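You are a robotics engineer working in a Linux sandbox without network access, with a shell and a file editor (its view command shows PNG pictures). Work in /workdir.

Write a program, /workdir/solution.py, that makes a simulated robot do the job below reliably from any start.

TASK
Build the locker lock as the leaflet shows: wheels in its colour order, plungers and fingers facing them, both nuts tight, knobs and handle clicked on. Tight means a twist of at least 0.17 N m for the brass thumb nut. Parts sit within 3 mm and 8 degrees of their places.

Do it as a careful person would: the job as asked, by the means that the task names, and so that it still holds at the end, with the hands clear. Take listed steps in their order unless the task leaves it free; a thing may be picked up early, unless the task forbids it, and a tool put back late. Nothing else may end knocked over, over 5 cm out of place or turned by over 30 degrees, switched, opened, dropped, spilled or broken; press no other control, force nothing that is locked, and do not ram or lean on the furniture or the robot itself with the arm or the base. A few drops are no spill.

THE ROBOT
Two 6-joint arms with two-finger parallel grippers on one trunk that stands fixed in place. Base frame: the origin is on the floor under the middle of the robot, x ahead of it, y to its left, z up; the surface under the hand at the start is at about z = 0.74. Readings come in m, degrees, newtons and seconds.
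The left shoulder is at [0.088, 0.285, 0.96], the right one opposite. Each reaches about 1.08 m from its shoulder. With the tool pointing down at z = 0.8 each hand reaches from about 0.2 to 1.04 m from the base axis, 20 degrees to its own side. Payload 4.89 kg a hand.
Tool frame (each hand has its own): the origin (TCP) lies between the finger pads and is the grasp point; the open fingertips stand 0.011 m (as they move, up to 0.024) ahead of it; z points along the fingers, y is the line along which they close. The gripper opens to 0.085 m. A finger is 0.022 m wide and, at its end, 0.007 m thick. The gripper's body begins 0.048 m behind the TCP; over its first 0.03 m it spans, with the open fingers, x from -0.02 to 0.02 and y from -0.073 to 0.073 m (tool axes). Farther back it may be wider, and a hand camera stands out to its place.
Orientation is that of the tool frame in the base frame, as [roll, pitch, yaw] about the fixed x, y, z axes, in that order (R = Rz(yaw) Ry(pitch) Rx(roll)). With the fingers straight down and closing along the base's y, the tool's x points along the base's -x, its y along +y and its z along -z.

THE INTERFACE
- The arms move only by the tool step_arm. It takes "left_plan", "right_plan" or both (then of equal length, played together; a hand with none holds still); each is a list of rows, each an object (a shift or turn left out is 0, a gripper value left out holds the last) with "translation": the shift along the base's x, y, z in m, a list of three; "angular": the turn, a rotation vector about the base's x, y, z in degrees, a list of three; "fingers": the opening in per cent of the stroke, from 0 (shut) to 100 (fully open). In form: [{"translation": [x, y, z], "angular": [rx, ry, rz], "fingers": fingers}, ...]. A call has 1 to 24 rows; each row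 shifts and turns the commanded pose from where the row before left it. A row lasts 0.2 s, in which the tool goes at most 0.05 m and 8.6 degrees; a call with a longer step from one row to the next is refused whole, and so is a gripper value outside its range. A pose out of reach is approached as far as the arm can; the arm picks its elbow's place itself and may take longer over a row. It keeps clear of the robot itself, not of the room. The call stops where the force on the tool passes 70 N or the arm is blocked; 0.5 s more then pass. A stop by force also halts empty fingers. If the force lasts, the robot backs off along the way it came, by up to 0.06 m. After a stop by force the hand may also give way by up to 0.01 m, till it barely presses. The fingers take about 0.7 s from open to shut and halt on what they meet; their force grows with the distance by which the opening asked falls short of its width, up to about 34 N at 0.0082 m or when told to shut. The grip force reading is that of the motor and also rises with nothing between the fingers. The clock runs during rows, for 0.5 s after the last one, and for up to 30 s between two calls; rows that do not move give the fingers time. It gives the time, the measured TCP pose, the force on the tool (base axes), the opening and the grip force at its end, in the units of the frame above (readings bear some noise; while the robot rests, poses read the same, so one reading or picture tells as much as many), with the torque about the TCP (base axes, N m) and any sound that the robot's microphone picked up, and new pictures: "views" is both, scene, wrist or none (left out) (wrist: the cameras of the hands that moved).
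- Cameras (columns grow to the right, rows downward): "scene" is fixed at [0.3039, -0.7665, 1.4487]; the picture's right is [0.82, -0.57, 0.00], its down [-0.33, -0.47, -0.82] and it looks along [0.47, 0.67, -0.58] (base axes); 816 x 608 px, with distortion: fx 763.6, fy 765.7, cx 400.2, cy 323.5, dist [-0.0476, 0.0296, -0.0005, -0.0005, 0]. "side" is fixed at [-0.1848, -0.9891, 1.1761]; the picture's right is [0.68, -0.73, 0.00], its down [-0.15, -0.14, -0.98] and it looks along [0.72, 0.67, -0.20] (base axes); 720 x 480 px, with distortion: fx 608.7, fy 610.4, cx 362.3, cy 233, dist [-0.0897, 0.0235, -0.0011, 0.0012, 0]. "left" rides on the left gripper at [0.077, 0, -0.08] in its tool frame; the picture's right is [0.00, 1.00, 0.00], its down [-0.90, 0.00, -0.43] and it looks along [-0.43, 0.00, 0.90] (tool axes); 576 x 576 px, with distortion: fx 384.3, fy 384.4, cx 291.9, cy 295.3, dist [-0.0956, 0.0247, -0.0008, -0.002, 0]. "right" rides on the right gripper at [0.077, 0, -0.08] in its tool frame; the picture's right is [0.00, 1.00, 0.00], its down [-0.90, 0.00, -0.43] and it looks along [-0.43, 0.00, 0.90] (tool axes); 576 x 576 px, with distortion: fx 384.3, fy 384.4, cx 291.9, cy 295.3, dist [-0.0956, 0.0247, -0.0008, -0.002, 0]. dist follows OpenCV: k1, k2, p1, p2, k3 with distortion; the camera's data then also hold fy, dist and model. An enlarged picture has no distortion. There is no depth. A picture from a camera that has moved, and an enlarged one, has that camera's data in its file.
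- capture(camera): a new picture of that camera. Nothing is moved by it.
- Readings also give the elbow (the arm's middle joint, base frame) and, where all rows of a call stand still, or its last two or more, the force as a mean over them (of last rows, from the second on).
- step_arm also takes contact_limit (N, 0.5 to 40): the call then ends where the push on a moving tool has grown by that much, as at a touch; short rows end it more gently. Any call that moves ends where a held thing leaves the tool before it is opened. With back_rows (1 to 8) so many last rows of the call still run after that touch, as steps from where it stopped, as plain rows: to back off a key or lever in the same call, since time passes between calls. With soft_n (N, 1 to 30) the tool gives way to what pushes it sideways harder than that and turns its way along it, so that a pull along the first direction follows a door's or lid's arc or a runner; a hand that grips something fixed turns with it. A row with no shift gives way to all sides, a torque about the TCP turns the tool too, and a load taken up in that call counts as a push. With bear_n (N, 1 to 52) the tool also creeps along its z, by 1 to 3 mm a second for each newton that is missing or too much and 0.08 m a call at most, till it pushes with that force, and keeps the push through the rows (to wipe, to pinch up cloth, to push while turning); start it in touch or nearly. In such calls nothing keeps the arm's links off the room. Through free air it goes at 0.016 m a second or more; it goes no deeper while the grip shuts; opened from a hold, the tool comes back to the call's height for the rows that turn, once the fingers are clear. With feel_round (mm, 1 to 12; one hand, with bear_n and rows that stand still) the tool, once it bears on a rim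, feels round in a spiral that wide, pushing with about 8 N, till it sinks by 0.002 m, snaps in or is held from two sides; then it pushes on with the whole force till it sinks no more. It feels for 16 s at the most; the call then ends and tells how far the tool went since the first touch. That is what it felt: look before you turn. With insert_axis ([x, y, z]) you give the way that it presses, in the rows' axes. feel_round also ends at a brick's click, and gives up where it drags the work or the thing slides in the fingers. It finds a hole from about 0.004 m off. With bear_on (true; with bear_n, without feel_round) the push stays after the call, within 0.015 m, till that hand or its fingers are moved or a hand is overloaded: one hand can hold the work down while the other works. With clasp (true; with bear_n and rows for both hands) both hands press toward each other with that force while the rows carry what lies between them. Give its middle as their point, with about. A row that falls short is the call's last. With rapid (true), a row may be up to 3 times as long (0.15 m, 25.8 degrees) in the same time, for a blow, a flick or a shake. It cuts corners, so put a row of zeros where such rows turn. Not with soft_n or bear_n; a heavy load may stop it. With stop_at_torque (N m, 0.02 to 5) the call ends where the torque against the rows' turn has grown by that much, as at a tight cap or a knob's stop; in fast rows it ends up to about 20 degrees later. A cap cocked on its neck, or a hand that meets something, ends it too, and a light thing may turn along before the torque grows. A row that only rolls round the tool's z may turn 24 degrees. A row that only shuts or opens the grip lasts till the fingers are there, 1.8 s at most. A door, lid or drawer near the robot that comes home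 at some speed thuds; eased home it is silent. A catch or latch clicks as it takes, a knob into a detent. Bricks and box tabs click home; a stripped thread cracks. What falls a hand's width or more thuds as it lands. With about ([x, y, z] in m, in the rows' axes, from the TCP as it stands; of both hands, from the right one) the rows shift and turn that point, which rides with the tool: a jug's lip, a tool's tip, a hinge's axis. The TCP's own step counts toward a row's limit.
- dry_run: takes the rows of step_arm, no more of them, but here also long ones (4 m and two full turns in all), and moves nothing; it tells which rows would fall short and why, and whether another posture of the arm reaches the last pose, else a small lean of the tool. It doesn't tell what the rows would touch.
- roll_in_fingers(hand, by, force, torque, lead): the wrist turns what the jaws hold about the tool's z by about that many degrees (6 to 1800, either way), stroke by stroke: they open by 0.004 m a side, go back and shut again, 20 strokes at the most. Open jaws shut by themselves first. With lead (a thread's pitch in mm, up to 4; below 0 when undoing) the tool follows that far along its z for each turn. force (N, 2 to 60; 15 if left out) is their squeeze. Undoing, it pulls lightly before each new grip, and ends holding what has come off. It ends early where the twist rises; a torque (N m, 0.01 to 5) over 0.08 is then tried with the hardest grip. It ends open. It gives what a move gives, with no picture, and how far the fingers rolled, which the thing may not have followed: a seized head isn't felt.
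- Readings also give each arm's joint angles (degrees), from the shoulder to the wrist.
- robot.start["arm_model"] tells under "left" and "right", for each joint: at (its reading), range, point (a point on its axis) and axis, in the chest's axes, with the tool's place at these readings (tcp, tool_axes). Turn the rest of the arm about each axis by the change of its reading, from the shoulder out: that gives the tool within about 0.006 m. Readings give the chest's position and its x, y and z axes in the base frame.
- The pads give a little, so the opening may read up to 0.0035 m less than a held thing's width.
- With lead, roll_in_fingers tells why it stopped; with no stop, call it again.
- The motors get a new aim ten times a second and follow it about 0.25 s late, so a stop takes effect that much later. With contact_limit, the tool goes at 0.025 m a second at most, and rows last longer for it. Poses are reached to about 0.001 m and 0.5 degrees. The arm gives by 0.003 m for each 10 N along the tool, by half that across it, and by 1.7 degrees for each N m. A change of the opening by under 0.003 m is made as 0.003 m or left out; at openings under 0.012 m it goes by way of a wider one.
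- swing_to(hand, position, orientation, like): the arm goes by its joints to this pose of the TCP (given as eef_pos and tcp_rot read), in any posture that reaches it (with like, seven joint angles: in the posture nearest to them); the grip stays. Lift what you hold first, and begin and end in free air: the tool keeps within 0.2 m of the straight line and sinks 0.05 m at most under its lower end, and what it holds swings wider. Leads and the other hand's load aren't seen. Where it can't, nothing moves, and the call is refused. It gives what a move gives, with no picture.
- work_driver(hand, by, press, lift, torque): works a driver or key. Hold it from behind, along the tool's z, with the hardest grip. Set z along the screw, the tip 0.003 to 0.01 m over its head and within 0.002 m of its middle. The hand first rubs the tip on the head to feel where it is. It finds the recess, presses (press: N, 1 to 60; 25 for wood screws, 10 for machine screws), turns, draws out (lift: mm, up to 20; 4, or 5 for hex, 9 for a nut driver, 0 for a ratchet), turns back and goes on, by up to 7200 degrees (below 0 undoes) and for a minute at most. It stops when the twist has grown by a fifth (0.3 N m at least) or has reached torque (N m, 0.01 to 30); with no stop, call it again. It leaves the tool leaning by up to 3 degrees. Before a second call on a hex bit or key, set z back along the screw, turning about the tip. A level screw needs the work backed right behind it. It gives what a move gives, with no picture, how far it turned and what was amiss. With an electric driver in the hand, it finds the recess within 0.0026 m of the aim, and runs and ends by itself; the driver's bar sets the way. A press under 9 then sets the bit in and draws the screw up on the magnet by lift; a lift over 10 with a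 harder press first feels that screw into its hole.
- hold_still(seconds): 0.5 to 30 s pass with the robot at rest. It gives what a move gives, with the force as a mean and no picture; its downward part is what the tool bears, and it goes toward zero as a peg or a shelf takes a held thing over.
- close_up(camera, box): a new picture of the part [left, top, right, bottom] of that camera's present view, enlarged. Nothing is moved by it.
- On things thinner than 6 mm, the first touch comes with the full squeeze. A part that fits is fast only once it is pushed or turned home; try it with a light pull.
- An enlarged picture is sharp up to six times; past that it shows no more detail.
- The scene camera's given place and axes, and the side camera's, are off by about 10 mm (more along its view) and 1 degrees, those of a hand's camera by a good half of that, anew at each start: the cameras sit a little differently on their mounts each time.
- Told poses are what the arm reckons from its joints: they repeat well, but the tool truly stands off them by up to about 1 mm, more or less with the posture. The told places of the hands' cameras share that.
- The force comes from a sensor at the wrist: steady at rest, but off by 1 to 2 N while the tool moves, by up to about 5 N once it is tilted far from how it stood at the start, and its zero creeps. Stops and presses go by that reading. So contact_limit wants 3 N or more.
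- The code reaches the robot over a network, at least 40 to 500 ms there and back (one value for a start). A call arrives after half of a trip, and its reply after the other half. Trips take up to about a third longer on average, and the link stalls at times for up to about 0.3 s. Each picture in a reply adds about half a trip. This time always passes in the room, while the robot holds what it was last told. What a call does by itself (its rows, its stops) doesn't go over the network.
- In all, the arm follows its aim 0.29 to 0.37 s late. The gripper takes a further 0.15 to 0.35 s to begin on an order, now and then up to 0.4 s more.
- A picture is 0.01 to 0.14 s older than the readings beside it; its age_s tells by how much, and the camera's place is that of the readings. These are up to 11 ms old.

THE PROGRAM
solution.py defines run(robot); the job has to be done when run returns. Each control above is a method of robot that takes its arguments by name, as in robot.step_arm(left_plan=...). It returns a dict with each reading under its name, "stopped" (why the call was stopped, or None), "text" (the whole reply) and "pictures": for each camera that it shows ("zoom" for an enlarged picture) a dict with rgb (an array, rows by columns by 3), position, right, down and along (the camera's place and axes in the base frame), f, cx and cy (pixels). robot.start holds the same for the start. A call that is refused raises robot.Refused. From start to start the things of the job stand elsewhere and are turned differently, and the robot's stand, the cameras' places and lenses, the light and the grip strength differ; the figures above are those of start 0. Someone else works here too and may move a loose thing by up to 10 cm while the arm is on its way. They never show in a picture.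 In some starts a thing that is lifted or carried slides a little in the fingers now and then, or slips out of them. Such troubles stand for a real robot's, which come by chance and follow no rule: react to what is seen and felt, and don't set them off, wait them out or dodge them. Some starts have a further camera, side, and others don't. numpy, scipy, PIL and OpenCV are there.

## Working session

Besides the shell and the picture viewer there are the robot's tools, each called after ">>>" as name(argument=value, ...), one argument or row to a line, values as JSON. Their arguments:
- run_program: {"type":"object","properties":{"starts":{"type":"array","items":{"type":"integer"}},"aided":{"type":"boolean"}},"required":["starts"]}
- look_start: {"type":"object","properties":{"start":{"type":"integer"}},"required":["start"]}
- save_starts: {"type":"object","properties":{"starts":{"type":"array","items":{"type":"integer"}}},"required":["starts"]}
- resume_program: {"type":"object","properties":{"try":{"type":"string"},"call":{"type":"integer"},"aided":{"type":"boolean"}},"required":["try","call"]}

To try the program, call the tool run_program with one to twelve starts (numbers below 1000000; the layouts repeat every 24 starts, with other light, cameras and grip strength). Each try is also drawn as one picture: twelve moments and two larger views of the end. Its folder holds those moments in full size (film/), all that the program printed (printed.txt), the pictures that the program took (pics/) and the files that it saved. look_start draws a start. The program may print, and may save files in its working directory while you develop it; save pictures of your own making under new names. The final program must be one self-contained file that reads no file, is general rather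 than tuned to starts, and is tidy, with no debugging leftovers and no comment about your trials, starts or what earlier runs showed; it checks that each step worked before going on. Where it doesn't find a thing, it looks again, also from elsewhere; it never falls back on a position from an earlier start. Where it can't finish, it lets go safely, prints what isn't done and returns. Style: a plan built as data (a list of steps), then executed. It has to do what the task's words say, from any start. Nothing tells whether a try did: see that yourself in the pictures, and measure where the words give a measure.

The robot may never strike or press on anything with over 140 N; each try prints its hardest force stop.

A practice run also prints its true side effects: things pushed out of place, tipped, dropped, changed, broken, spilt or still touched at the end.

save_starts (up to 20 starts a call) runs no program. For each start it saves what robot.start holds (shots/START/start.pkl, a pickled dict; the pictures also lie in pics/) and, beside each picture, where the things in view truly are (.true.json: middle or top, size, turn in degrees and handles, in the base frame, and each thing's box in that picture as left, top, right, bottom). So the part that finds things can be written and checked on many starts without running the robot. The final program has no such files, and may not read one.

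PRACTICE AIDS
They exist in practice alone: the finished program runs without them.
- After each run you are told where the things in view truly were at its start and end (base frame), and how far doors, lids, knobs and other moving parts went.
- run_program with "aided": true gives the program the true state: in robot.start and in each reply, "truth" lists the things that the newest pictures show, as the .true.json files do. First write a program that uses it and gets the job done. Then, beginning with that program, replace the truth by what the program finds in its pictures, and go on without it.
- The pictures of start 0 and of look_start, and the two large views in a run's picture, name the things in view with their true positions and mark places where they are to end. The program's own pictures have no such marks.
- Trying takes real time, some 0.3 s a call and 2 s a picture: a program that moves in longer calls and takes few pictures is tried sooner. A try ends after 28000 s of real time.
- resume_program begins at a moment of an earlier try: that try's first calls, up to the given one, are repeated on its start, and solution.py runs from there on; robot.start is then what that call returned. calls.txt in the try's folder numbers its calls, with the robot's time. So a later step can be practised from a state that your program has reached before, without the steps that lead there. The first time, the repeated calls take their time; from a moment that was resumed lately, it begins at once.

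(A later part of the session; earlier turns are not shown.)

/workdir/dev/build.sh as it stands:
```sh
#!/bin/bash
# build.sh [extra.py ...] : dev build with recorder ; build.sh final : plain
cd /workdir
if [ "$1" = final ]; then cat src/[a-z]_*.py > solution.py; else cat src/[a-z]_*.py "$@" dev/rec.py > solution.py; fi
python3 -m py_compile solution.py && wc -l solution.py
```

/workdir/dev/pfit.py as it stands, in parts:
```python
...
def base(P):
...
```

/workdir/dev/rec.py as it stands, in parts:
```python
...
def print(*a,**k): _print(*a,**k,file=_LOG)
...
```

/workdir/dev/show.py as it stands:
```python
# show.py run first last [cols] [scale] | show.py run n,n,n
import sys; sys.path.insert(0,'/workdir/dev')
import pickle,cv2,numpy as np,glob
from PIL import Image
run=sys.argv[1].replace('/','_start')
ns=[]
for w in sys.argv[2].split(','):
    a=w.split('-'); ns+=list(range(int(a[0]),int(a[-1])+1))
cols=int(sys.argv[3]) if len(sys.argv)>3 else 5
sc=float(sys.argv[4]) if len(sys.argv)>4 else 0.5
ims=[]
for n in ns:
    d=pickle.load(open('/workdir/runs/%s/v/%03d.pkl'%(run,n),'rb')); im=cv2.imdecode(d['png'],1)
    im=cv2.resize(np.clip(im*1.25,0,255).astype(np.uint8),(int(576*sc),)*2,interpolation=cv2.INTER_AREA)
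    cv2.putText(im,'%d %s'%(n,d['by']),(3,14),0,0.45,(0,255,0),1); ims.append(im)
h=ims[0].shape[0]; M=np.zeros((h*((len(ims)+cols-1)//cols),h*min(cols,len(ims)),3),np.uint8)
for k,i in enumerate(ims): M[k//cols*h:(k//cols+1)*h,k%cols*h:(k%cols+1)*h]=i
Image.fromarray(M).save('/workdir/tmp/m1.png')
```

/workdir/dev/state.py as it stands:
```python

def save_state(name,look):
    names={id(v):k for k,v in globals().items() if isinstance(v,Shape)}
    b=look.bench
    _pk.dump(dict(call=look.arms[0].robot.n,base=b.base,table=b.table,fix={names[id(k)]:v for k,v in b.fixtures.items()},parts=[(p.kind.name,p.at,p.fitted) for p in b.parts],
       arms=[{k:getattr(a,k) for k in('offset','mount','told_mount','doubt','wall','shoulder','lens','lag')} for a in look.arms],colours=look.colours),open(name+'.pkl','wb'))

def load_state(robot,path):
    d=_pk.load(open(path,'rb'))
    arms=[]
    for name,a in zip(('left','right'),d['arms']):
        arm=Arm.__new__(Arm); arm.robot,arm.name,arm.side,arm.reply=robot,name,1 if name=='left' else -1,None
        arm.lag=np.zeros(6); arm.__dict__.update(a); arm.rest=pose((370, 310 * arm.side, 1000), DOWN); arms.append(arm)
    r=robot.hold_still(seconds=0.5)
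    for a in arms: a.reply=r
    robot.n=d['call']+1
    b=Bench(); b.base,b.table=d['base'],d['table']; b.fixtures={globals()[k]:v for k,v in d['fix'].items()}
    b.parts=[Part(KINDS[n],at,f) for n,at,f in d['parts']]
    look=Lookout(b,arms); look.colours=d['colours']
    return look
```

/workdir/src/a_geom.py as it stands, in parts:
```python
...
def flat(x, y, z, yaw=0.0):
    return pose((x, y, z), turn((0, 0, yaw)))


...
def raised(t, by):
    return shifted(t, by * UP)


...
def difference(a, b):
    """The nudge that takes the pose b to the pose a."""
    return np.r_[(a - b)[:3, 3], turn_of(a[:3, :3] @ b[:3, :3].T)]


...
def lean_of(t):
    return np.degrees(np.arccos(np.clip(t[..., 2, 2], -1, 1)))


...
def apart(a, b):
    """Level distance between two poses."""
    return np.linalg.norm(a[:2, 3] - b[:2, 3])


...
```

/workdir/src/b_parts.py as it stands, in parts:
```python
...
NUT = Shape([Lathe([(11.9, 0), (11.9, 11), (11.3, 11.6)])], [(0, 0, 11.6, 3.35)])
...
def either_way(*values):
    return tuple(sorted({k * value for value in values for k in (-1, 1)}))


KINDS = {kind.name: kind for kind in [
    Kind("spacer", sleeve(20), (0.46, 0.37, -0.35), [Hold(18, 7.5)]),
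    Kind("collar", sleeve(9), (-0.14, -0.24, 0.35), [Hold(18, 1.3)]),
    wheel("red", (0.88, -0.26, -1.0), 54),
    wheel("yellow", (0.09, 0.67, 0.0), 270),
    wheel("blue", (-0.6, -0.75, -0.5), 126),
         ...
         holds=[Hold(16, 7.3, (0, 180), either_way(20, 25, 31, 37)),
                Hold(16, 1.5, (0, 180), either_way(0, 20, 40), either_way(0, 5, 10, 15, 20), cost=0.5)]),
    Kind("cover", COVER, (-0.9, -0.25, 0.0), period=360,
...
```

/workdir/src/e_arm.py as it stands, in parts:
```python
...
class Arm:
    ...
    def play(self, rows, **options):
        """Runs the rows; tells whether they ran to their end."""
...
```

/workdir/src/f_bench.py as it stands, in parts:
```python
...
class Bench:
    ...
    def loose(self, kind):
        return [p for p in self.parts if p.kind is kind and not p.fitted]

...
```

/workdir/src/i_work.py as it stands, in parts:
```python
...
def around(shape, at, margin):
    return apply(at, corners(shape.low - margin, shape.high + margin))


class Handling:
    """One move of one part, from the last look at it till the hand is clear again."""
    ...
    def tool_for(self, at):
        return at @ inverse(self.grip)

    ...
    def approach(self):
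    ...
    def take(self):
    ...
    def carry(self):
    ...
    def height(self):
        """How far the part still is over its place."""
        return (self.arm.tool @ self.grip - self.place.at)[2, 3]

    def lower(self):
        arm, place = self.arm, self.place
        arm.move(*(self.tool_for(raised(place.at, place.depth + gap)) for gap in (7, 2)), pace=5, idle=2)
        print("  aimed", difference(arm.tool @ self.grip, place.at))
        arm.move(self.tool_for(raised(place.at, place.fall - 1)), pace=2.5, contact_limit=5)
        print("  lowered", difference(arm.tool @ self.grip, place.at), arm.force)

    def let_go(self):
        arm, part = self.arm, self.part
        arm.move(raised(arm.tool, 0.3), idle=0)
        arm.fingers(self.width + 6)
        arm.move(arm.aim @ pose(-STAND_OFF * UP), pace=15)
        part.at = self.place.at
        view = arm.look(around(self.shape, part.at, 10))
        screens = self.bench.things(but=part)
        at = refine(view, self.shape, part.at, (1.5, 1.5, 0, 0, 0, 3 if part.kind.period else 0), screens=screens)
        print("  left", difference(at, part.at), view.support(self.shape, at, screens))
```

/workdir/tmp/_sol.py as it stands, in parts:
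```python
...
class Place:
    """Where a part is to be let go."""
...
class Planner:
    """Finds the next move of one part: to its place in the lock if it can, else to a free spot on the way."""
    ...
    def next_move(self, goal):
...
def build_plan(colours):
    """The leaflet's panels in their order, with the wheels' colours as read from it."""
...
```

>>> resume_program(
  try="009_start0",
  call=135,
  aided=true,
)

```text
start 0: the program ran to its end; ended at 288 s after 43 calls; force stops 0; side effects: lock wheel0 is still touched; picture: runs/010_start0/film.png
truly, at the start (base frame, m): white collar middle [0.735, 0.241, 0.744], turned -50.0 degrees; red code wheel middle [0.962, 0.026, 0.755], turned -15.0 degrees; green click spring middle [0.578, 0.215, 0.749], turned -82.0 degrees; white collar middle [0.882, 0.288, 0.744], turned 13.0 degrees; yellow code wheel middle [0.932, 0.471, 0.755], turned 73.0 degrees; green click spring middle [0.678, 0.145, 0.749], turned -75.0 degrees; white collar middle [0.786, 0.337, 0.744], turned 170.0 degrees; blue code wheel middle [0.977, 0.115, 0.755], turned 93.0 degrees; green click spring middle [1.0, 0.205, 0.749], turned -115.0 degrees; brass fence bar middle [1.036, 0.368, 0.747], turned 110.0 degrees; steel latch cam middle [0.846, -0.479, 0.76], turned 4.0 degrees; orange spacer middle [0.669, 0.051, 0.75], turned -67.0 degrees; orange spacer middle [0.618, -0.216, 0.75], turned 5.0 degrees; teal lock cover middle [0.958, -0.205, 0.757], turned -104.0 degrees; black number knob middle [0.717, -0.023, 0.75], turned 3.0 degrees; black number knob middle [0.612, -0.09, 0.75], turned -93.0 degrees
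truly, at the end (base frame, m): white collar middle [0.85, 0.128, 0.766], turned -65.0 degrees; red code wheel middle [0.85, 0.128, 0.804], turned -90.0 degrees; green click spring middle [0.578, 0.215, 0.749], turned -82.0 degrees; white collar middle [0.85, 0.066, 0.766], turned -1.0 degrees; yellow code wheel middle [0.932, 0.471, 0.755], turned 73.0 degrees; green click spring middle [0.678, 0.145, 0.749], turned -75.0 degrees; white collar middle [0.85, 0.004, 0.766], turned 152.0 degrees; blue code wheel middle [0.977, 0.115, 0.755], turned 93.0 degrees; green click spring middle [1.0, 0.205, 0.749], turned -115.0 degrees; brass fence bar middle [1.036, 0.368, 0.747], turned 110.0 degrees; steel latch cam middle [0.846, -0.479, 0.76], turned 4.0 degrees; orange spacer middle [0.85, 0.178, 0.772], turned -68.0 degrees; orange spacer middle [0.618, -0.217, 0.75], turned 26.0 degrees; teal lock cover middle [0.958, -0.205, 0.757], turned -104.0 degrees; black number knob middle [0.717, -0.023, 0.75], turned 3.0 degrees; black number knob middle [0.612, -0.09, 0.75], turned -93.0 degrees
```

```bash
cd /workdir; cut -c1-300 runs/010_start0/log.txt | grep -v "close_up\|   view"; cat runs/010_start0/printed.txt
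```

```text
#1 0+1.1 hold_still {'seconds': 0.5} t=216.2 
STEP 3 collar left 1.2201483437713924e-11 True 0.0 18
#137 2+2.8 step_arm {'right_plan': 9} t=219.1 [369.9, -309.9, 999.0] [180.0, -0.3, 179.7] F[-0.8, -0.6, 0.5] M[0.11, -0.11, 0.01] w24.1/0.0 
#138 5+2.0 step_arm {'left_plan': 9} t=221.7 [883.8, 288.1, 830.7] [179.9, 0.0, -179.9] F[0.1, -0.4, -0.2] M[0.07, -0.01, -0.03] w27.8/0.0 
  confirm collar 0.9404832523257503 [-0.53  0.66  0.    0.    0.    0.  ] False
#140 8+3.3 step_arm {'left_plan': 17, 'contact_limit': 5} t=226.1 [883.0, 288.6, 764.7] [179.9, 0.0, -179.9] F[0.3, -0.3, 0.6] M[0.07, 0.03, -0.01] w27.8/0.1 
  reached [ 0.03 -0.15 -0.57  0.1   0.    0.1 ]
#141 11+1.3 step_arm {'left_plan': 1} t=227.4 [883.0, 288.6, 764.8] [179.9, 0.0, -179.9] F[0.3, -0.4, 0.7] M[0.07, 0.03, -0.02] w17.8/34.2 
  taken 17.8 support 0.8445713718984513 moved [0.27 0.04 0.  ] 0.0 free [ 0.32 -0.   -0.26  0.01 -0.79 -0.  ]
#143 15+1.7 step_arm {'left_plan': 2} t=228.9 [883.0, 288.8, 780.0] [179.9, 0.0, -179.9] F[-0.1, -0.1, -0.6] M[0.02, -0.02, -0.01] w17.8/33.6 
#144 17+5.0 step_arm {'left_plan': 13} t=232.3 [850.8, 66.1, 827.0] [-179.9, -0.2, 165.1] F[0.1, -0.4, 0.4] M[0.05, -0.02, 0.0] w17.8/33.7 
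  held 17.8 support 0.9080097105185373 free [ 0.31 -0.06 -0.25 -0.15 -0.79  0.  ]
  base [-0.15  0.49  0.    0.    0.   -0.03] 0.8839401588004009 free [-0.24  0.49  0.21 -0.08  0.03 -0.06]
#147 25+2.3 step_arm {'left_plan': 4} t=234.6 [850.9, 66.2, 819.2] [-179.9, -0.2, 165.1] F[0.1, -0.1, 0.3] M[-0.01, 0.0, -0.02] w17.8/34.1 
  aimed [ 0.26 -0.2  32.39 -0.11  0.25  0.02]
#148 27+4.8 step_arm {'left_plan': 15, 'contact_limit': 5} t=238.3 [850.6, 66.3, 786.8] [-179.9, -0.1, 165.1] F[0.1, -0.2, 2.8] M[0.04, -0.01, 0.0] w17.8/33.7 
  lowered [ 0.   -0.11 -0.01 -0.13  0.15  0.02] [ 0.1 -0.2  2.8]
#149 32+1.4 step_arm {'left_plan': 1} t=239.2 [850.5, 66.3, 786.8] [-179.9, -0.2, 165.1] F[0.2, -0.3, 1.1] M[0.05, 0.0, 0.0] w17.8/34.2 
#150 34+1.7 step_arm {'left_plan': 1} t=241.0 [850.5, 66.2, 786.9] [-179.9, -0.2, 165.1] F[0.2, -0.3, 0.3] M[0.05, 0.02, 0.0] w24.4/0.1 
#151 35+2.7 step_arm {'left_plan': 6} t=242.9 [850.5, 66.2, 851.7] [-179.9, -0.2, 165.1] F[0.5, 0.1, -0.1] M[0.0, 0.06, -0.02] w24.4/0.1 
  left [ 0.04 -0.22  0.    0.    0.    0.  ] 0.7876904372185309
STEP 4 collar left 8.604210770389255e-07 True 0.0 18
#153 40+2.6 step_arm {'left_plan': 12} t=246.6 [786.3, 337.6, 829.6] [-179.9, 0.2, 179.9] F[0.5, -0.2, -0.1] M[0.05, 0.06, -0.01] w28.5/0.0 
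  confirm collar 0.9875730552151738 [-0.12  0.22  0.    0.    0.    0.  ] False
#155 44+3.4 step_arm {'left_plan': 16, 'contact_limit': 5} t=250.7 [786.2, 337.5, 764.4] [-179.9, 0.2, 179.9] F[0.2, 0.0, 0.1] M[0.0, 0.01, 0.0] w28.5/0.1 
  reached [-0.01  0.24 -0.87 -0.1  -0.2  -0.1 ]
#156 47+1.4 step_arm {'left_plan': 1} t=252.0 [786.2, 337.4, 764.5] [-179.9, 0.2, 179.9] F[0.4, -0.1, 0.2] M[0.02, 0.05, 0.0] w17.8/33.5 
  taken 17.8 support 0.8210079449074426 moved [-0.32  0.07  0.  ] 0.0 free [ 0.54 -0.03 -0.57 -0.02 -0.65 -0.  ]
#158 50+1.5 step_arm {'left_plan': 2} t=253.4 [786.0, 337.6, 779.7] [-179.9, 0.2, 179.9] F[0.5, 0.2, -0.4] M[0.0, 0.07, -0.02] w17.8/33.7 
#159 52+5.5 step_arm {'left_plan': 16} t=257.5 [850.8, 3.1, 826.3] [179.9, 0.3, 165.2] F[0.3, -0.1, 0.0] M[0.02, 0.04, 0.0] w17.8/33.8 
  held 17.8 support 0.9297502338760505 free [ 0.51 -0.15 -0.54 -0.23 -0.64 -0.  ]
  base [-0.23  0.17  0.    0.    0.    0.  ] 0.8817180878974231 free [-0.26  0.2  -0.06 -0.01  0.15 -0.04]
#162 62+1.9 step_arm {'left_plan': 4} t=259.7 [850.8, 3.5, 817.7] [179.9, 0.3, 165.2] F[0.3, -0.3, 0.2] M[0.04, 0.01, 0.01] w17.8/34.0 
  aimed [ 0.14 -0.43 31.49  0.15 -0.19  0.24]
#163 64+3.8 step_arm {'left_plan': 15, 'contact_limit': 5} t=263.4 [851.1, 3.8, 786.7] [179.9, 0.3, 165.2] F[0.3, 0.1, 2.2] M[-0.01, 0.06, 0.0] w17.8/33.6 
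  lowered [ 0.44 -0.13  0.49  0.15 -0.19  0.24] [0.3 0.1 2.2]
#164 67+1.1 step_arm {'left_plan': 1} t=264.4 [851.3, 3.8, 786.8] [179.9, 0.1, 165.2] F[-2.0, 1.5, -0.8] M[0.08, 0.06, 0.0] w17.8/33.8 
#165 68+1.3 step_arm {'left_plan': 1} t=265.7 [851.0, 3.7, 787.8] [179.9, 0.1, 165.2] F[0.3, 0.0, -0.2] M[0.0, 0.03, 0.01] w23.7/0.0 
#166 70+1.9 step_arm {'left_plan': 6} t=267.6 [851.3, 3.8, 852.0] [179.9, 0.1, 165.2] F[0.4, 0.1, -0.5] M[0.02, 0.05, -0.04] w23.7/0.0 
  left [ 0.71 -0.08  0.    0.    0.    0.  ] 0.7681335505449075
STEP 5 red wheel left 4.204282267589918 True 24.0 14
#168 74+4.7 step_arm {'left_plan': 22} t=273.7 [947.7, 53.9, 835.6] [-179.9, -24.0, -61.3] F[-0.8, 0.8, 0.4] M[-0.11, -0.1, -0.02] w23.7/0.2 
  confirm red wheel 0.9848496631079011 [-0.94  0.29  0.    0.    0.    1.  ] True
#170 81+3.9 step_arm {'left_plan': 16, 'contact_limit': 5} t=277.9 [959.6, 30.5, 776.2] [180.0, -24.0, -60.3] F[-0.3, 0.8, 0.3] M[-0.09, -0.04, -0.01] w23.7/0.0 
  reached [ 0.07 -0.43 -0.22 -0.    0.   -0.3 ]
#171 85+1.8 step_arm {'left_plan': 1} t=279.2 [959.6, 30.6, 776.3] [180.0, -24.0, -60.3] F[-0.5, 0.9, 0.2] M[-0.11, -0.06, 0.0] w14.1/33.7 
  taken 14.1 support 0.9565263756519229 moved [-0.21  0.32  0.  ] 0.0 free [ 0.04  0.12  0.23  0.43 -0.04  0.  ]
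#173 88+1.7 step_arm {'left_plan': 2} t=280.6 [959.7, 30.5, 791.1] [180.0, -24.0, -60.3] F[-1.0, 0.9, -0.4] M[-0.14, -0.14, -0.01] w14.1/33.1 
#174 90+5.1 step_arm {'left_plan': 16} t=284.7 [853.9, 130.4, 837.7] [-180.0, -24.3, -135.0] F[0.3, 2.3, 0.3] M[-0.32, 0.04, 0.11] w14.1/34.2 
  held 14.1 support 0.9536103408408454 free [ 0.01  0.08 -0.17  0.04  0.02  0.  ]
  base [-0.28  0.32  0.    0.    0.   -0.07] 0.8780494583529818 free [-0.04  0.37 -0.32 -0.11 -0.65 -0.04]
#177 99+2.6 step_arm {'left_plan': 4} t=286.8 [853.9, 130.6, 829.3] [-180.0, -24.3, -134.9] F[0.2, 2.3, 0.2] M[-0.33, 0.07, 0.09] w14.1/33.7 
  aimed [ 0.07 -0.95 22.56 -0.1   0.17  0.36]
#178 102+2.6 step_arm {'left_plan': 11, 'contact_limit': 5} t=288.4 [853.9, 131.2, 825.2] [-180.0, -24.3, -134.9] F[-0.3, 3.2, -0.3] M[-0.39, 0.01, 0.1] w14.1/33.2 stopped in row 5 (left hand): the force on the tool changed by as much as was asked; the commanded pose now lies on the row's line, as f
  lowered [ 0.07 -0.35 18.46 -0.1   0.17  0.36] [-0.3  3.2 -0.3]
```

```bash
cd /workdir && grep "^#178" runs/010_start0/log.txt; diff <(cut -d' ' -f1,2 runs/009_start0/calls.txt) <(cut -d' ' -f1,2 runs/010_start0/calls.txt) | head -8; ls runs/010_start0/film
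```

```text
#178 102+2.6 step_arm {'left_plan': 11, 'contact_limit': 5} t=288.4 [853.9, 131.2, 825.2] [-180.0, -24.3, -134.9] F[-0.3, 3.2, -0.3] M[-0.39, 0.01, 0.1] w14.1/33.2 stopped in row 5 (left hand): the force on the tool changed by as much as was asked; the commanded pose now lies on the row's line, as far along as the tool got
104,135c104,178
< 104 169.0
< 105 169.1
< 106 169.3
< 107 171.2
< 108 172.5
< 109 173.8
< 110 175.2
00_108s.png
01_124s.png
02_131s.png
03_146s.png
04_162s.png
05_171s.png
06_193s.png
07_203s.png
08_227s.png
09_257s.png
10_274s.png
11_288s.png
```

View /workdir/runs/010_start0/film.png

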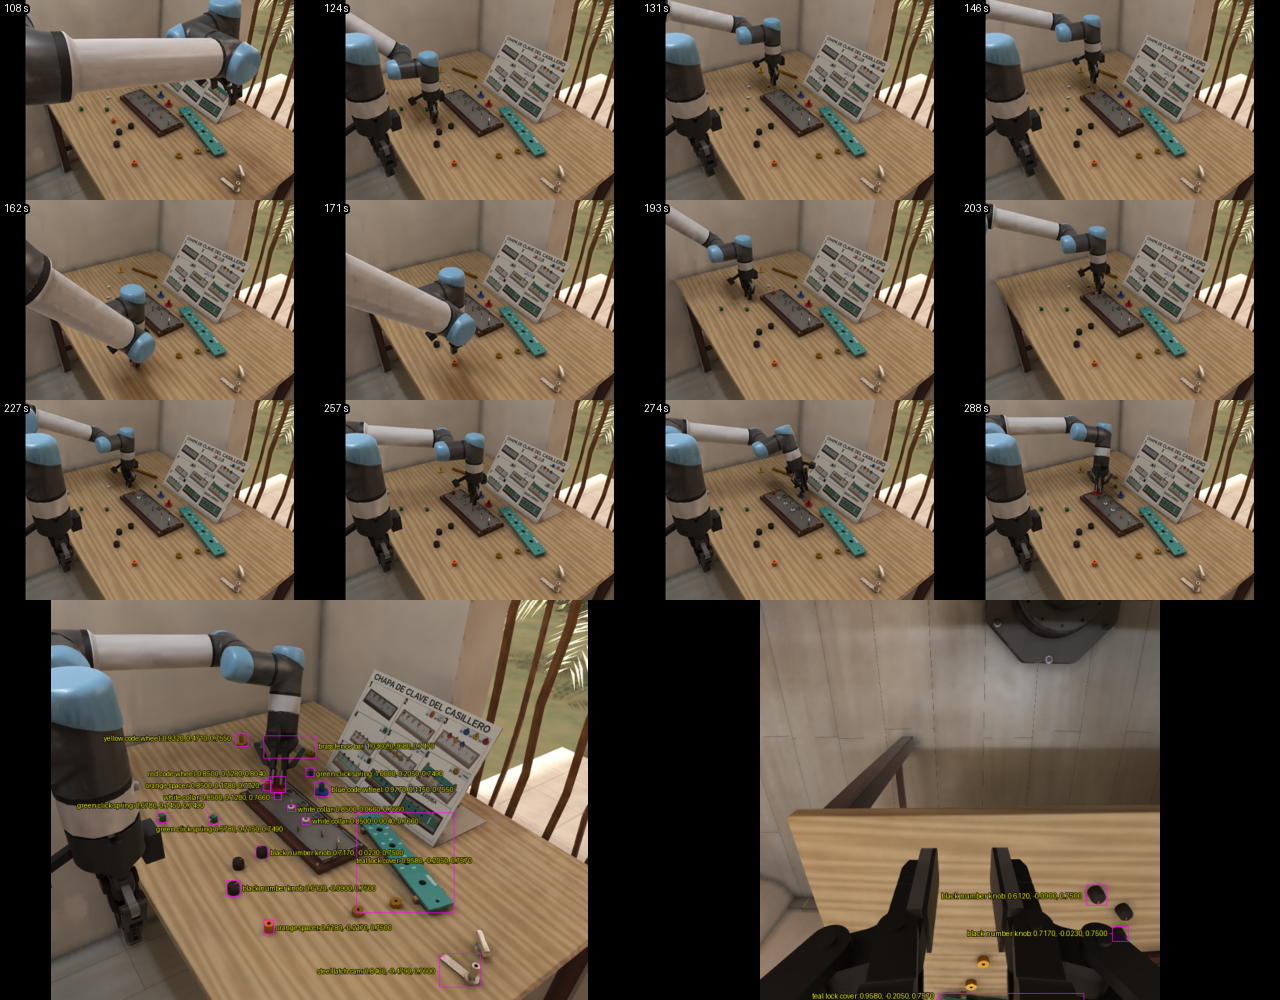

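```bash
cd /workdir && sed -n '102,105p' runs/010_start0/calls.txt; python3 - <<'EOF'
p='/workdir/src/i_work.py'
s=open(p).read()
a=s.index("        arm.move(self.tool_for(raised(place.at, place.fall - 1))")
b=s.index("    def let_go")
s=s[:a]+'''        free = arm.force
        for _ in range(6):
            before = self.height()
            arm.move(self.tool_for(raised(place.at, place.fall - 1)), pace=2.5, contact_limit=7)
            print("  lowered", difference(arm.tool @ self.grip, place.at), arm.force - free)
            if self.height() < place.fall + 1.5:
                return
            if before - self.height() < 1.5:
                arm.play([{}] * 2, bear_n=8, feel_round=3, insert_axis=[0, 0, -1])
                print("  felt", difference(arm.tool @ self.grip, place.at), arm.force - free)

'''+s[b:]
open(p,'w').write(s)
EOF
cat > dev/x4.py <<'EOF'

def run(robot):
    look=load_state(robot,'/workdir/runs/009_start0/s3.pkl'); b=look.bench
    p=[p for p in b.parts if p.fitted and p.at[1,3]<-100][0]; p.fitted=False; p.at=flat(618.5,-216.5,740)
    plan=build_plan(look.colours)
    for n,step in list(enumerate(plan))[1:14]:
        if n==2: continue
        goal=Place(b.base@flat(*step.seat),step.depth,step.lean,step.fall,True)
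        part=min(b.loose(KINDS[step.kind]),key=lambda p:apart(p.at,goal.at))
        while not part.fitted:
            move=Planner(b,look.arms,part).next_move(goal)
            print('STEP',n,step.kind,move.arm.name,move.cost,move.place.on_base,180-lean_of(move.grasp),move.width)
            h=Handling(look,move)
            h.approach(); h.take(); h.carry(); h.lower()
            if h.height()>move.place.fall+2: return
            h.let_go()
            part.fitted=move.place.on_base
        save_state('s%d'%(n+1),look)
EOF
dev/build.sh dev/state.py dev/x4.py
```

```text
102 164.0 s close_up
103 165.3 s step_arm
104 166.5 s step_arm
105 166.6 s close_up
1342 solution.py
```

>>> resume_program(
  try="009_start0",
  call=135,
  aided=true,
)

```text
start 0: the program crashed; ended at 524 s after 176 calls; force stops 0; side effects: lock fence is still touched; picture: runs/011_start0/film.png
truly, at the start (base frame, m): white collar middle [0.735, 0.241, 0.744], turned -50.0 degrees; red code wheel middle [0.962, 0.026, 0.755], turned -15.0 degrees; green click spring middle [0.578, 0.215, 0.749], turned -82.0 degrees; white collar middle [0.882, 0.288, 0.744], turned 13.0 degrees; yellow code wheel middle [0.932, 0.471, 0.755], turned 73.0 degrees; green click spring middle [0.678, 0.145, 0.749], turned -75.0 degrees; white collar middle [0.786, 0.337, 0.744], turned 170.0 degrees; blue code wheel middle [0.977, 0.115, 0.755], turned 93.0 degrees; green click spring middle [1.0, 0.205, 0.749], turned -115.0 degrees; brass fence bar middle [1.036, 0.368, 0.747], turned 110.0 degrees; steel latch cam middle [0.846, -0.479, 0.76], turned 4.0 degrees; orange spacer middle [0.669, 0.051, 0.75], turned -67.0 degrees; orange spacer middle [0.618, -0.216,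 0.75], turned 5.0 degrees; teal lock cover middle [0.958, -0.205, 0.757], turned -104.0 degrees; black number knob middle [0.717, -0.023, 0.75], turned 3.0 degrees; black number knob middle [0.612, -0.09, 0.75], turned -93.0 degrees
truly, at the end (base frame, m): white collar middle [0.85, 0.128, 0.766], turned -65.0 degrees; red code wheel middle [0.85, 0.128, 0.786], turned -90.0 degrees; green click spring middle [0.881, 0.004, 0.771], turned -90.0 degrees; white collar middle [0.85, 0.066, 0.766], turned -1.0 degrees; yellow code wheel middle [0.85, 0.066, 0.786], turned -83.0 degrees; green click spring middle [0.881, 0.066, 0.771], turned -89.0 degrees; white collar middle [0.85, 0.004, 0.766], turned 155.0 degrees; blue code wheel middle [0.85, 0.004, 0.786], turned -88.0 degrees; green click spring middle [0.881, 0.128, 0.771], turned -90.0 degrees; brass fence bar middle [1.038, 0.369, 0.747], turned 110.0 degrees; steel latch cam middle [0.875, -0.062, 0.782], turned -91.0 degrees; orange spacer middle [0.85, 0.178, 0.772], turned -68.0 degrees; orange spacer middle [0.85, -0.119, 0.772], turned 37.0 degrees; teal lock cover middle [0.958, -0.205, 0.757], turned -104.0 degrees; black number knob middle [0.717, -0.023, 0.75], turned 3.0 degrees; black number knob middle [0.612, -0.09, 0.75], turned -93.0 degrees
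Traceback (most recent call last):
  File "solution.py", line 1342, in run
    def run(robot): _run(_Rec(robot))
                    ~~~~^^^^^^^^^^^^^
  File "solution.py", line 1304, in run
    h.approach(); h.take(); h.carry(); h.lower()
                  ~~~~~~^^
  File "solution.py", line 1182, in take
    raise Setback(f"the fingers shut to {arm.opening:.0f} mm on the {part.kind.name}")
<run_path>.Setback: the fingers shut to 23 mm on the fence
```

```bash
cd /workdir; grep -v "^#\|   view" runs/011_start0/log.txt | sed -n '28,200p' | sed -E 's/(\.[0-9]{2})[0-9]+/\1/g; s/ +/ /g'; tail -8 runs/011_start0/log.txt | cut -c1-250
```

```text
STEP 5 red wheel left 4.20 True 24.0 14
 confirm red wheel 0.97 [-1.19 0.19 0. 0. 0. 1. ] True
 reached [ 0.82 -0.02 -0.02 0.13 -0.03 -0.06]
 taken 14.1 support 0.95 moved [-0.06 0.02 0. ] 0.0 free [ 0.08 0.1 0.05 0.25 -0.16 0. ]
 held 14.1 support 0.94 free [ 0.08 0.09 -0.17 -0. -0.08 0. ]
 base [-0.2 0.18 0. 0. 0. -0.05] 0.87 free [ 0.04 0.27 -0.25 -0.06 -0.7 -0.02]
 aimed [ 0.32 -0.36 23.07 0.03 0.06 0.25]
 lowered [-0.28 0.14 0.27 0.03 0.06 0.25] [-0.4 0.1 3. ]
 left [-0.2 -0.09 0. 0. 0. 0. ] 0.97
STEP 6 yellow wheel left 2.45 True 6.0 14
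 confirm yellow wheel 0.95 [-0.63 -0.46 0. 0. 0. -2. ] True
 reached [-0.03 0.22 0.23 0.06 0.19 -0.08]
 taken 14.1 support 0.90 moved [-0.05 -0.29 0. ] 0.0 free [ 0.01 0.05 0.51 -0.68 0.29 0. ]
 held 14.1 support 0.91 free [ 0.04 0.01 0.91 0.89 -0.17 -0. ]
 base [-0.7 0.21 0. 0. 0. -0.11] 0.91 free [-0.54 0.11 0.13 0.01 -0.63 -0.08]
 aimed [ 1.17 0.04 23.33 0.11 0.1 -0.21]
 lowered [ 0.57 0.2 0.33 0.21 0.1 -0.21] [-0.3 0.3 1.6]
 left [ 0.55 -0.06 0. 0. 0. 0. ] 0.91
STEP 7 blue wheel left 7.67 False 18.0 14
 confirm blue wheel 0.94 [-1.05 0.4 0. 0. 0. -2. ] True
 reached [ 0.53 0.77 -0.26 -0.19 0.11 0.14]
 taken 13.29 support 0.93 moved [-0.09 0.22 0. ] 0.0 free [ 0.02 -0.05 0.32 0.06 0.09 0. ]
 held 13.29 support 0.91 free [ 0.09 -0.02 0.22 -0.08 -0.14 0. ]
 aimed [-0.03 0.35 2.01 -0.23 0.22 -0.16]
 lowered [-0.07 0.08 0.31 -0.18 0.14 -0.19] [-0.3 0.7 2.9]
 left [ 0.48 -0.09 0. 0. 0. 0. ] 0.94
STEP 7 blue wheel left 1.50 True 0.0 14
 confirm blue wheel 0.97 [0.62 0.62 0. 0. 0. 3. ] True
 reached [-0.65 -0.17 0.04 0.31 0.04 -0.14]
 taken 13.70 support 0.89 moved [ 0.13 -0.05 0. ] 0.0 free [-0.14 0.05 0.89 -0.26 -1.5 0. ]
 held 13.29 support 0.93 free [-0.05 0.01 0.57 -0.23 -1.09 0. ]
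 base [-0.37 0.5 0. 0. 0. -0.02] 0.85 free [-0.51 0.52 0.14 0.07 0.18 -0.03]
 aimed [-0.55 -0.26 23.22 -0.09 0.01 0.07]
 lowered [-0.1 -0.48 0.02 -0.12 -0.09 0.07] [-0.5 0. 2.9]
 left [ 0.19 -0.15 0. 0. 0. 0. ] 0.95
STEP 8 click spring left 4.21 True 11.99 16
 confirm click spring 0.91 [-0.29 0.17 0. 0. 0. 2.06] False
 reached [-0.21 0.61 0.62 -0.27 0.12 0.11]
 taken 15.9 support 0.79 moved [ 0.39 -0.04 0. ] 0.07 free [ 1.48 -0.73 -1.76 0.85 0.52 -0.06]
 held 15.9 support 0.70 free [ 5.04 0.33 -4.18 0.33 -0.49 -0.38]
 base [0.06 0.23 0. 0. 0. 0. ] 0.90 free [-0.05 0.23 0.22 -0.15 0.09 -0.04]
 aimed [ 0.43 -0.24 8.68 0.22 -0.16 0.13]
 lowered [ 0.43 -0.14 -0.02 0.22 -0.16 0.13] [0.2 0.5 2.7]
 left [ 0.09 -0.18 0. 0. 0. -0.26] 0.99
STEP 9 click spring left 0.00 True 0.0 16
 confirm click spring 0.86 [-0.25 0.35 0. 0. 0. 0.26] False
 reached [-0.16 -0.26 -0.32 -0.04 -0.22 -0.25]
 taken 15.9 support 0.79 moved [-0.01 -0.4 0. ] -0.99 free [ 2.18 0.74 -2.6 0.71 -0.01 1.61]
 held 15.9 support 0.80 free [ 0.31 -0.34 -0.74 -1.23 1.04 -0.29]
 base [0.01 0.44 0. 0. 0. 0. ] 0.89 free [ 0.11 0.35 -0.28 -0.1 0.03 -0.04]
 aimed [ 0.38 -0.34 7.99 -0.16 0.03 0.22]
 lowered [ 0.18 -0.64 0.39 -0.16 0.03 0.22] [-0.1 -0.2 1.7]
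 left [ 0.08 -0.17 0. 0. 0. 0.86] 0.97
STEP 10 click spring left 0.96 True 6.0 16
 confirm click spring 0.90 [ 0.1 -0.04 0. 0. 0. -0.92] False
 reached [ 0.2 1.11 -0.54 0.2 0.02 0.02]
 taken 15.9 support 0.62 moved [-0.12 -0.35 0. ] -0.41 free [-0.83 -0.44 0.43 -0.83 1.98 -1.3 ]
 held 15.9 support 0.85 free [-0.14 -0.02 -0.13 -0.09 1.13 0.06]
 base [ 0.03 0.39 0. 0. 0. -0.04] 0.91 free [ 0.22 0.37 -0.52 0. -0.29 -0.03]
 aimed [ 0.72 0.02 7.54 -0.05 0.05 -0.14]
 lowered [ 0.06 0.16 0.14 -0.15 0.15 -0.25] [-1.7 -0.9 2.8]
 left [0.46 0.66 0. 0. 0. 1. ] 0.95
STEP 11 cam right 1.54 True 0.0 13.6
 confirm cam 0.78 [-1.38 1.21 0. 0. 0. -0.43] False
 reached [-0.24 0.27 -0.15 0.42 0.03 -0.08]
 taken 14.1 support 0.88 moved [0.15 0.03 0. ] 1.24 free [ 0.19 0.1 -0.82 -1.25 0.77 -0.63]
 held 14.1 support 0.88 free [ 0.23 -0.31 -1.15 0.95 1.28 -0.62]
 base [-0.04 0.41 0. 0. 0. -0.1 ] 0.84 free [ 0.06 0.34 -0.33 -0.18 -0.29 -0.09]
 aimed [ 0.13 -0.69 32.36 -0.33 0.24 -0.05]
 lowered [ 0.28 -0.34 0.36 -0.12 0.16 -0.05] [0.1 0. 3. ]
 left [ 0.68 -0.7 0. 0. 0. -0.2 ] 0.93
STEP 12 fence left 12.15 False 20.51 16
 confirm fence 0.91 [-0.91 0.2 0. 0. 0. -0. ] False
 reached [ 0.21 -0.07 0.52 -0.27 -0.08 0.05]
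#307 348+2.6 step_arm {'right_plan': 18} t=513.2 [370.6, -309.3, 999.0] [-180.0, -0.2, -179.8] F[0.0, -0.2, -0.2] M[0.04, 0.0, -0.02] w20.0/0.0 
#308 351+3.0 step_arm {'left_plan': 20} t=518.1 [1018.2, 386.7, 831.4] [-169.5, -18.0, -73.4] F[-0.3, -0.3, 0.0] M[0.04, -0.05, 0.0] w25.9/0.0 
#309 354+1.1 close_up {'camera': 'left', 'box': [58, 51, 520, 513]} t=None 
   view 55 by confirm
  confirm fence 0.918764804138247 [-0.91  0.2   0.    0.    0.   -0.  ] False
#310 355+2.9 step_arm {'left_plan': 16, 'contact_limit': 5} t=522.6 [1033.8, 371.8, 771.4] [-169.5, -18.0, -73.4] F[-0.4, -0.5, -0.1] M[0.08, -0.09, 0.03] w25.9/0.2 
  reached [ 0.21 -0.07  0.52 -0.27 -0.08  0.05]
#311 358+2.7 step_arm {'left_plan': 1} t=524.0 [1033.8, 371.8, 771.5] [-169.6, -18.0, -73.3] F[-0.8, -0.5, 0.0] M[0.05, -0.07, 0.05] w22.6/33.8 
```

```bash
cd /workdir && python3 dev/show.py 011/0 36,37,39,41,42,44,46,47,49,51,52,54 4 0.62
```

```text
(no output)
```

View /workdir/tmp/m1.png

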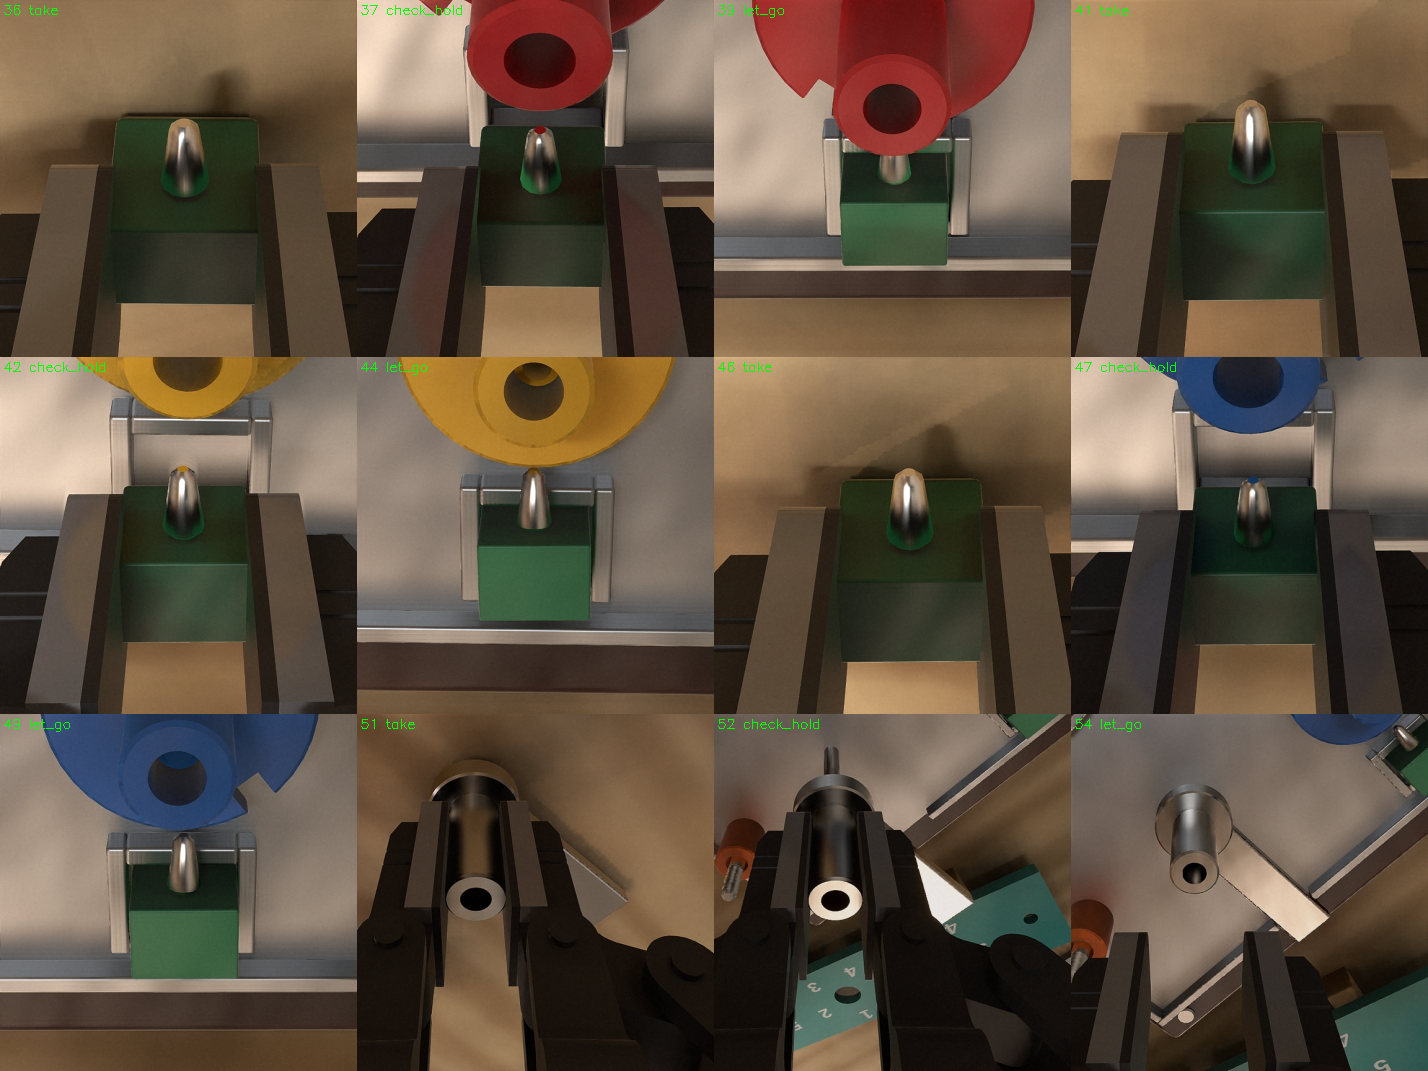

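```bash
cd /workdir && python3 - <<'EOF'
p='/workdir/src/b_parts.py'
s=open(p).read()
s=s.replace("either_way(0, 20, 40), either_way(0, 5, 10, 15, 20)","either_way(20, 31, 42), either_way(0, 5, 10, 15, 20)")
open(p,'w').write(s)
import pickle
d=pickle.load(open('/workdir/runs/011_start0/s12.pkl','rb')); print(d['call'])
import numpy as np
for n,at,f in pickle.load(open('/workdir/runs/008_start0/s0.pkl','rb'))['parts']:
    if 'wheel' in n or 'knob' in n: print(n,at[:2,3],np.degrees(np.arctan2(at[1,0],at[0,0])))
EOF
cat > dev/x4.py <<'EOF'

def run(robot):
    look=load_state(robot,'/workdir/runs/011_start0/s12.pkl'); b=look.bench
    plan=build_plan(look.colours)
    for n,step in list(enumerate(plan))[12:15]:
        goal=Place(b.base@flat(*step.seat),step.depth,step.lean,step.fall,True)
        part=min(b.loose(KINDS[step.kind]),key=lambda p:apart(p.at,goal.at))
        while not part.fitted:
            move=Planner(b,look.arms,part).next_move(goal)
            print('STEP',n,step.kind,move.arm.name,move.cost,move.place.on_base,180-lean_of(move.grasp),move.width)
            h=Handling(look,move); arm=move.arm
            h.approach(); h.take(); h.carry()
            if step.finish=='screw' and move.place.on_base:
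                arm.move(*(h.tool_for(raised(move.place.at, move.place.depth + gap)) for gap in (7, 2)), pace=5, idle=2)
                arm.move(h.tool_for(move.place.at),pace=1.5,contact_limit=4); print('  touch',h.height())
                for k in range(4):
                    arm.reply=robot.roll_in_fingers(hand=arm.name,by=1800,force=15,torque=0.25,lead=1.0); print('  rolled',h.height(),list(arm.reply)[-6:])
                    if h.height()<1 or arm.reply['stopped']: break
                arm.look(around(NUT,move.place.at,15))
                return
            h.lower()
            if h.height()>move.place.fall+2: return
            h.let_go()
            part.fitted=move.place.on_base
        save_state('s%d'%(n+1),look)
EOF
dev/build.sh dev/state.py dev/x4.py
```

```text
306
blue wheel [978.475778  113.8452706] 94.0
red wheel [963.64707241  24.98998412] -16.0
knob [612.75158539 -91.30945179] -95.0
knob [656.4748172  -30.62245209] -91.99999999999999
knob [718.19337836 -23.72734557] 4.0
yellow wheel [933.12802931 470.1031359 ] 74.0
1349 solution.py
```

>>> resume_program(
  try="011_start0",
  call=306,
  aided=true,
)

```text
start 0: the program crashed; ended at 642 s after 50 calls; force stops 0; side effects: none; picture: runs/012_start0/film.png
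truly, at the start (base frame, m): white collar middle [0.735, 0.241, 0.744], turned -50.0 degrees; red code wheel middle [0.962, 0.026, 0.755], turned -15.0 degrees; green click spring middle [0.578, 0.215, 0.749], turned -82.0 degrees; white collar middle [0.882, 0.288, 0.744], turned 13.0 degrees; yellow code wheel middle [0.932, 0.471, 0.755], turned 73.0 degrees; green click spring middle [0.678, 0.145, 0.749], turned -75.0 degrees; white collar middle [0.786, 0.337, 0.744], turned 170.0 degrees; blue code wheel middle [0.977, 0.115, 0.755], turned 93.0 degrees; green click spring middle [1.0, 0.205, 0.749], turned -115.0 degrees; brass fence bar middle [1.036, 0.368, 0.747], turned 110.0 degrees; steel latch cam middle [0.846, -0.479, 0.76], turned 4.0 degrees; orange spacer middle [0.669, 0.051, 0.75], turned -67.0 degrees; orange spacer middle [0.618, -0.216, 0.75], turned 5.0 degrees; teal lock cover middle [0.958, -0.205, 0.757], turned -104.0 degrees; black number knob middle [0.717, -0.023, 0.75], turned 3.0 degrees; black number knob middle [0.612, -0.09, 0.75], turned -93.0 degrees
truly, at the end (base frame, m): white collar middle [0.85, 0.128, 0.766], turned -65.0 degrees; red code wheel middle [0.85, 0.128, 0.786], turned -90.0 degrees; green click spring middle [0.578, 0.215, 0.749], turned -82.0 degrees; white collar middle [0.85, 0.065, 0.766], turned -1.0 degrees; yellow code wheel middle [0.85, 0.066, 0.786], turned -86.0 degrees; green click spring middle [0.678, 0.145, 0.749], turned -75.0 degrees; white collar middle [0.85, 0.004, 0.766], turned 152.0 degrees; blue code wheel middle [0.731, 0.026, 0.755], turned -80.0 degrees; green click spring middle [1.0, 0.205, 0.749], turned -115.0 degrees; brass fence bar middle [0.819, 0.066, 0.769],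 turned -90.0 degrees; steel latch cam middle [0.875, -0.062, 0.782], turned -91.0 degrees; orange spacer middle [0.85, 0.178, 0.772], turned -68.0 degrees; orange spacer middle [0.85, -0.119, 0.772], turned 40.0 degrees; teal lock cover middle [0.85, 0.03, 0.785], turned -90.0 degrees; black number knob middle [0.717, -0.023, 0.75], turned 3.0 degrees; black number knob middle [0.612, -0.09, 0.75], turned -93.0 degrees
Traceback (most recent call last):
  File "solution.py", line 1349, in run
    def run(robot): _run(_Rec(robot))
                    ~~~~^^^^^^^^^^^^^
  File "solution.py", line 1302, in run
    h.approach(); h.take(); h.carry()
                            ~~~~~~~^^
  File "solution.py", line 1203, in carry
    self.lookout.travel(arm, self.tool_for(raised(place.at, place.depth + 10)), load=part)
    ~~~~~~~~~~~~~~~~~~~^^^^^^^^^^^^^^^^^^^^^^^^^^^^^^^^^^^^^^^^^^^^^^^^^^^^^^^^^^^^^^^^^^^
  File "solution.py", line 1014, in travel
    raise Setback(f"the {arm.name} arm was stopped on its way: {arm.reply['stopped']}")
<run_path>.Setback: the right arm was stopped on its way: stopped in row 8 (right hand): the held thing left the tool; the commanded pose is now the measured one
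```

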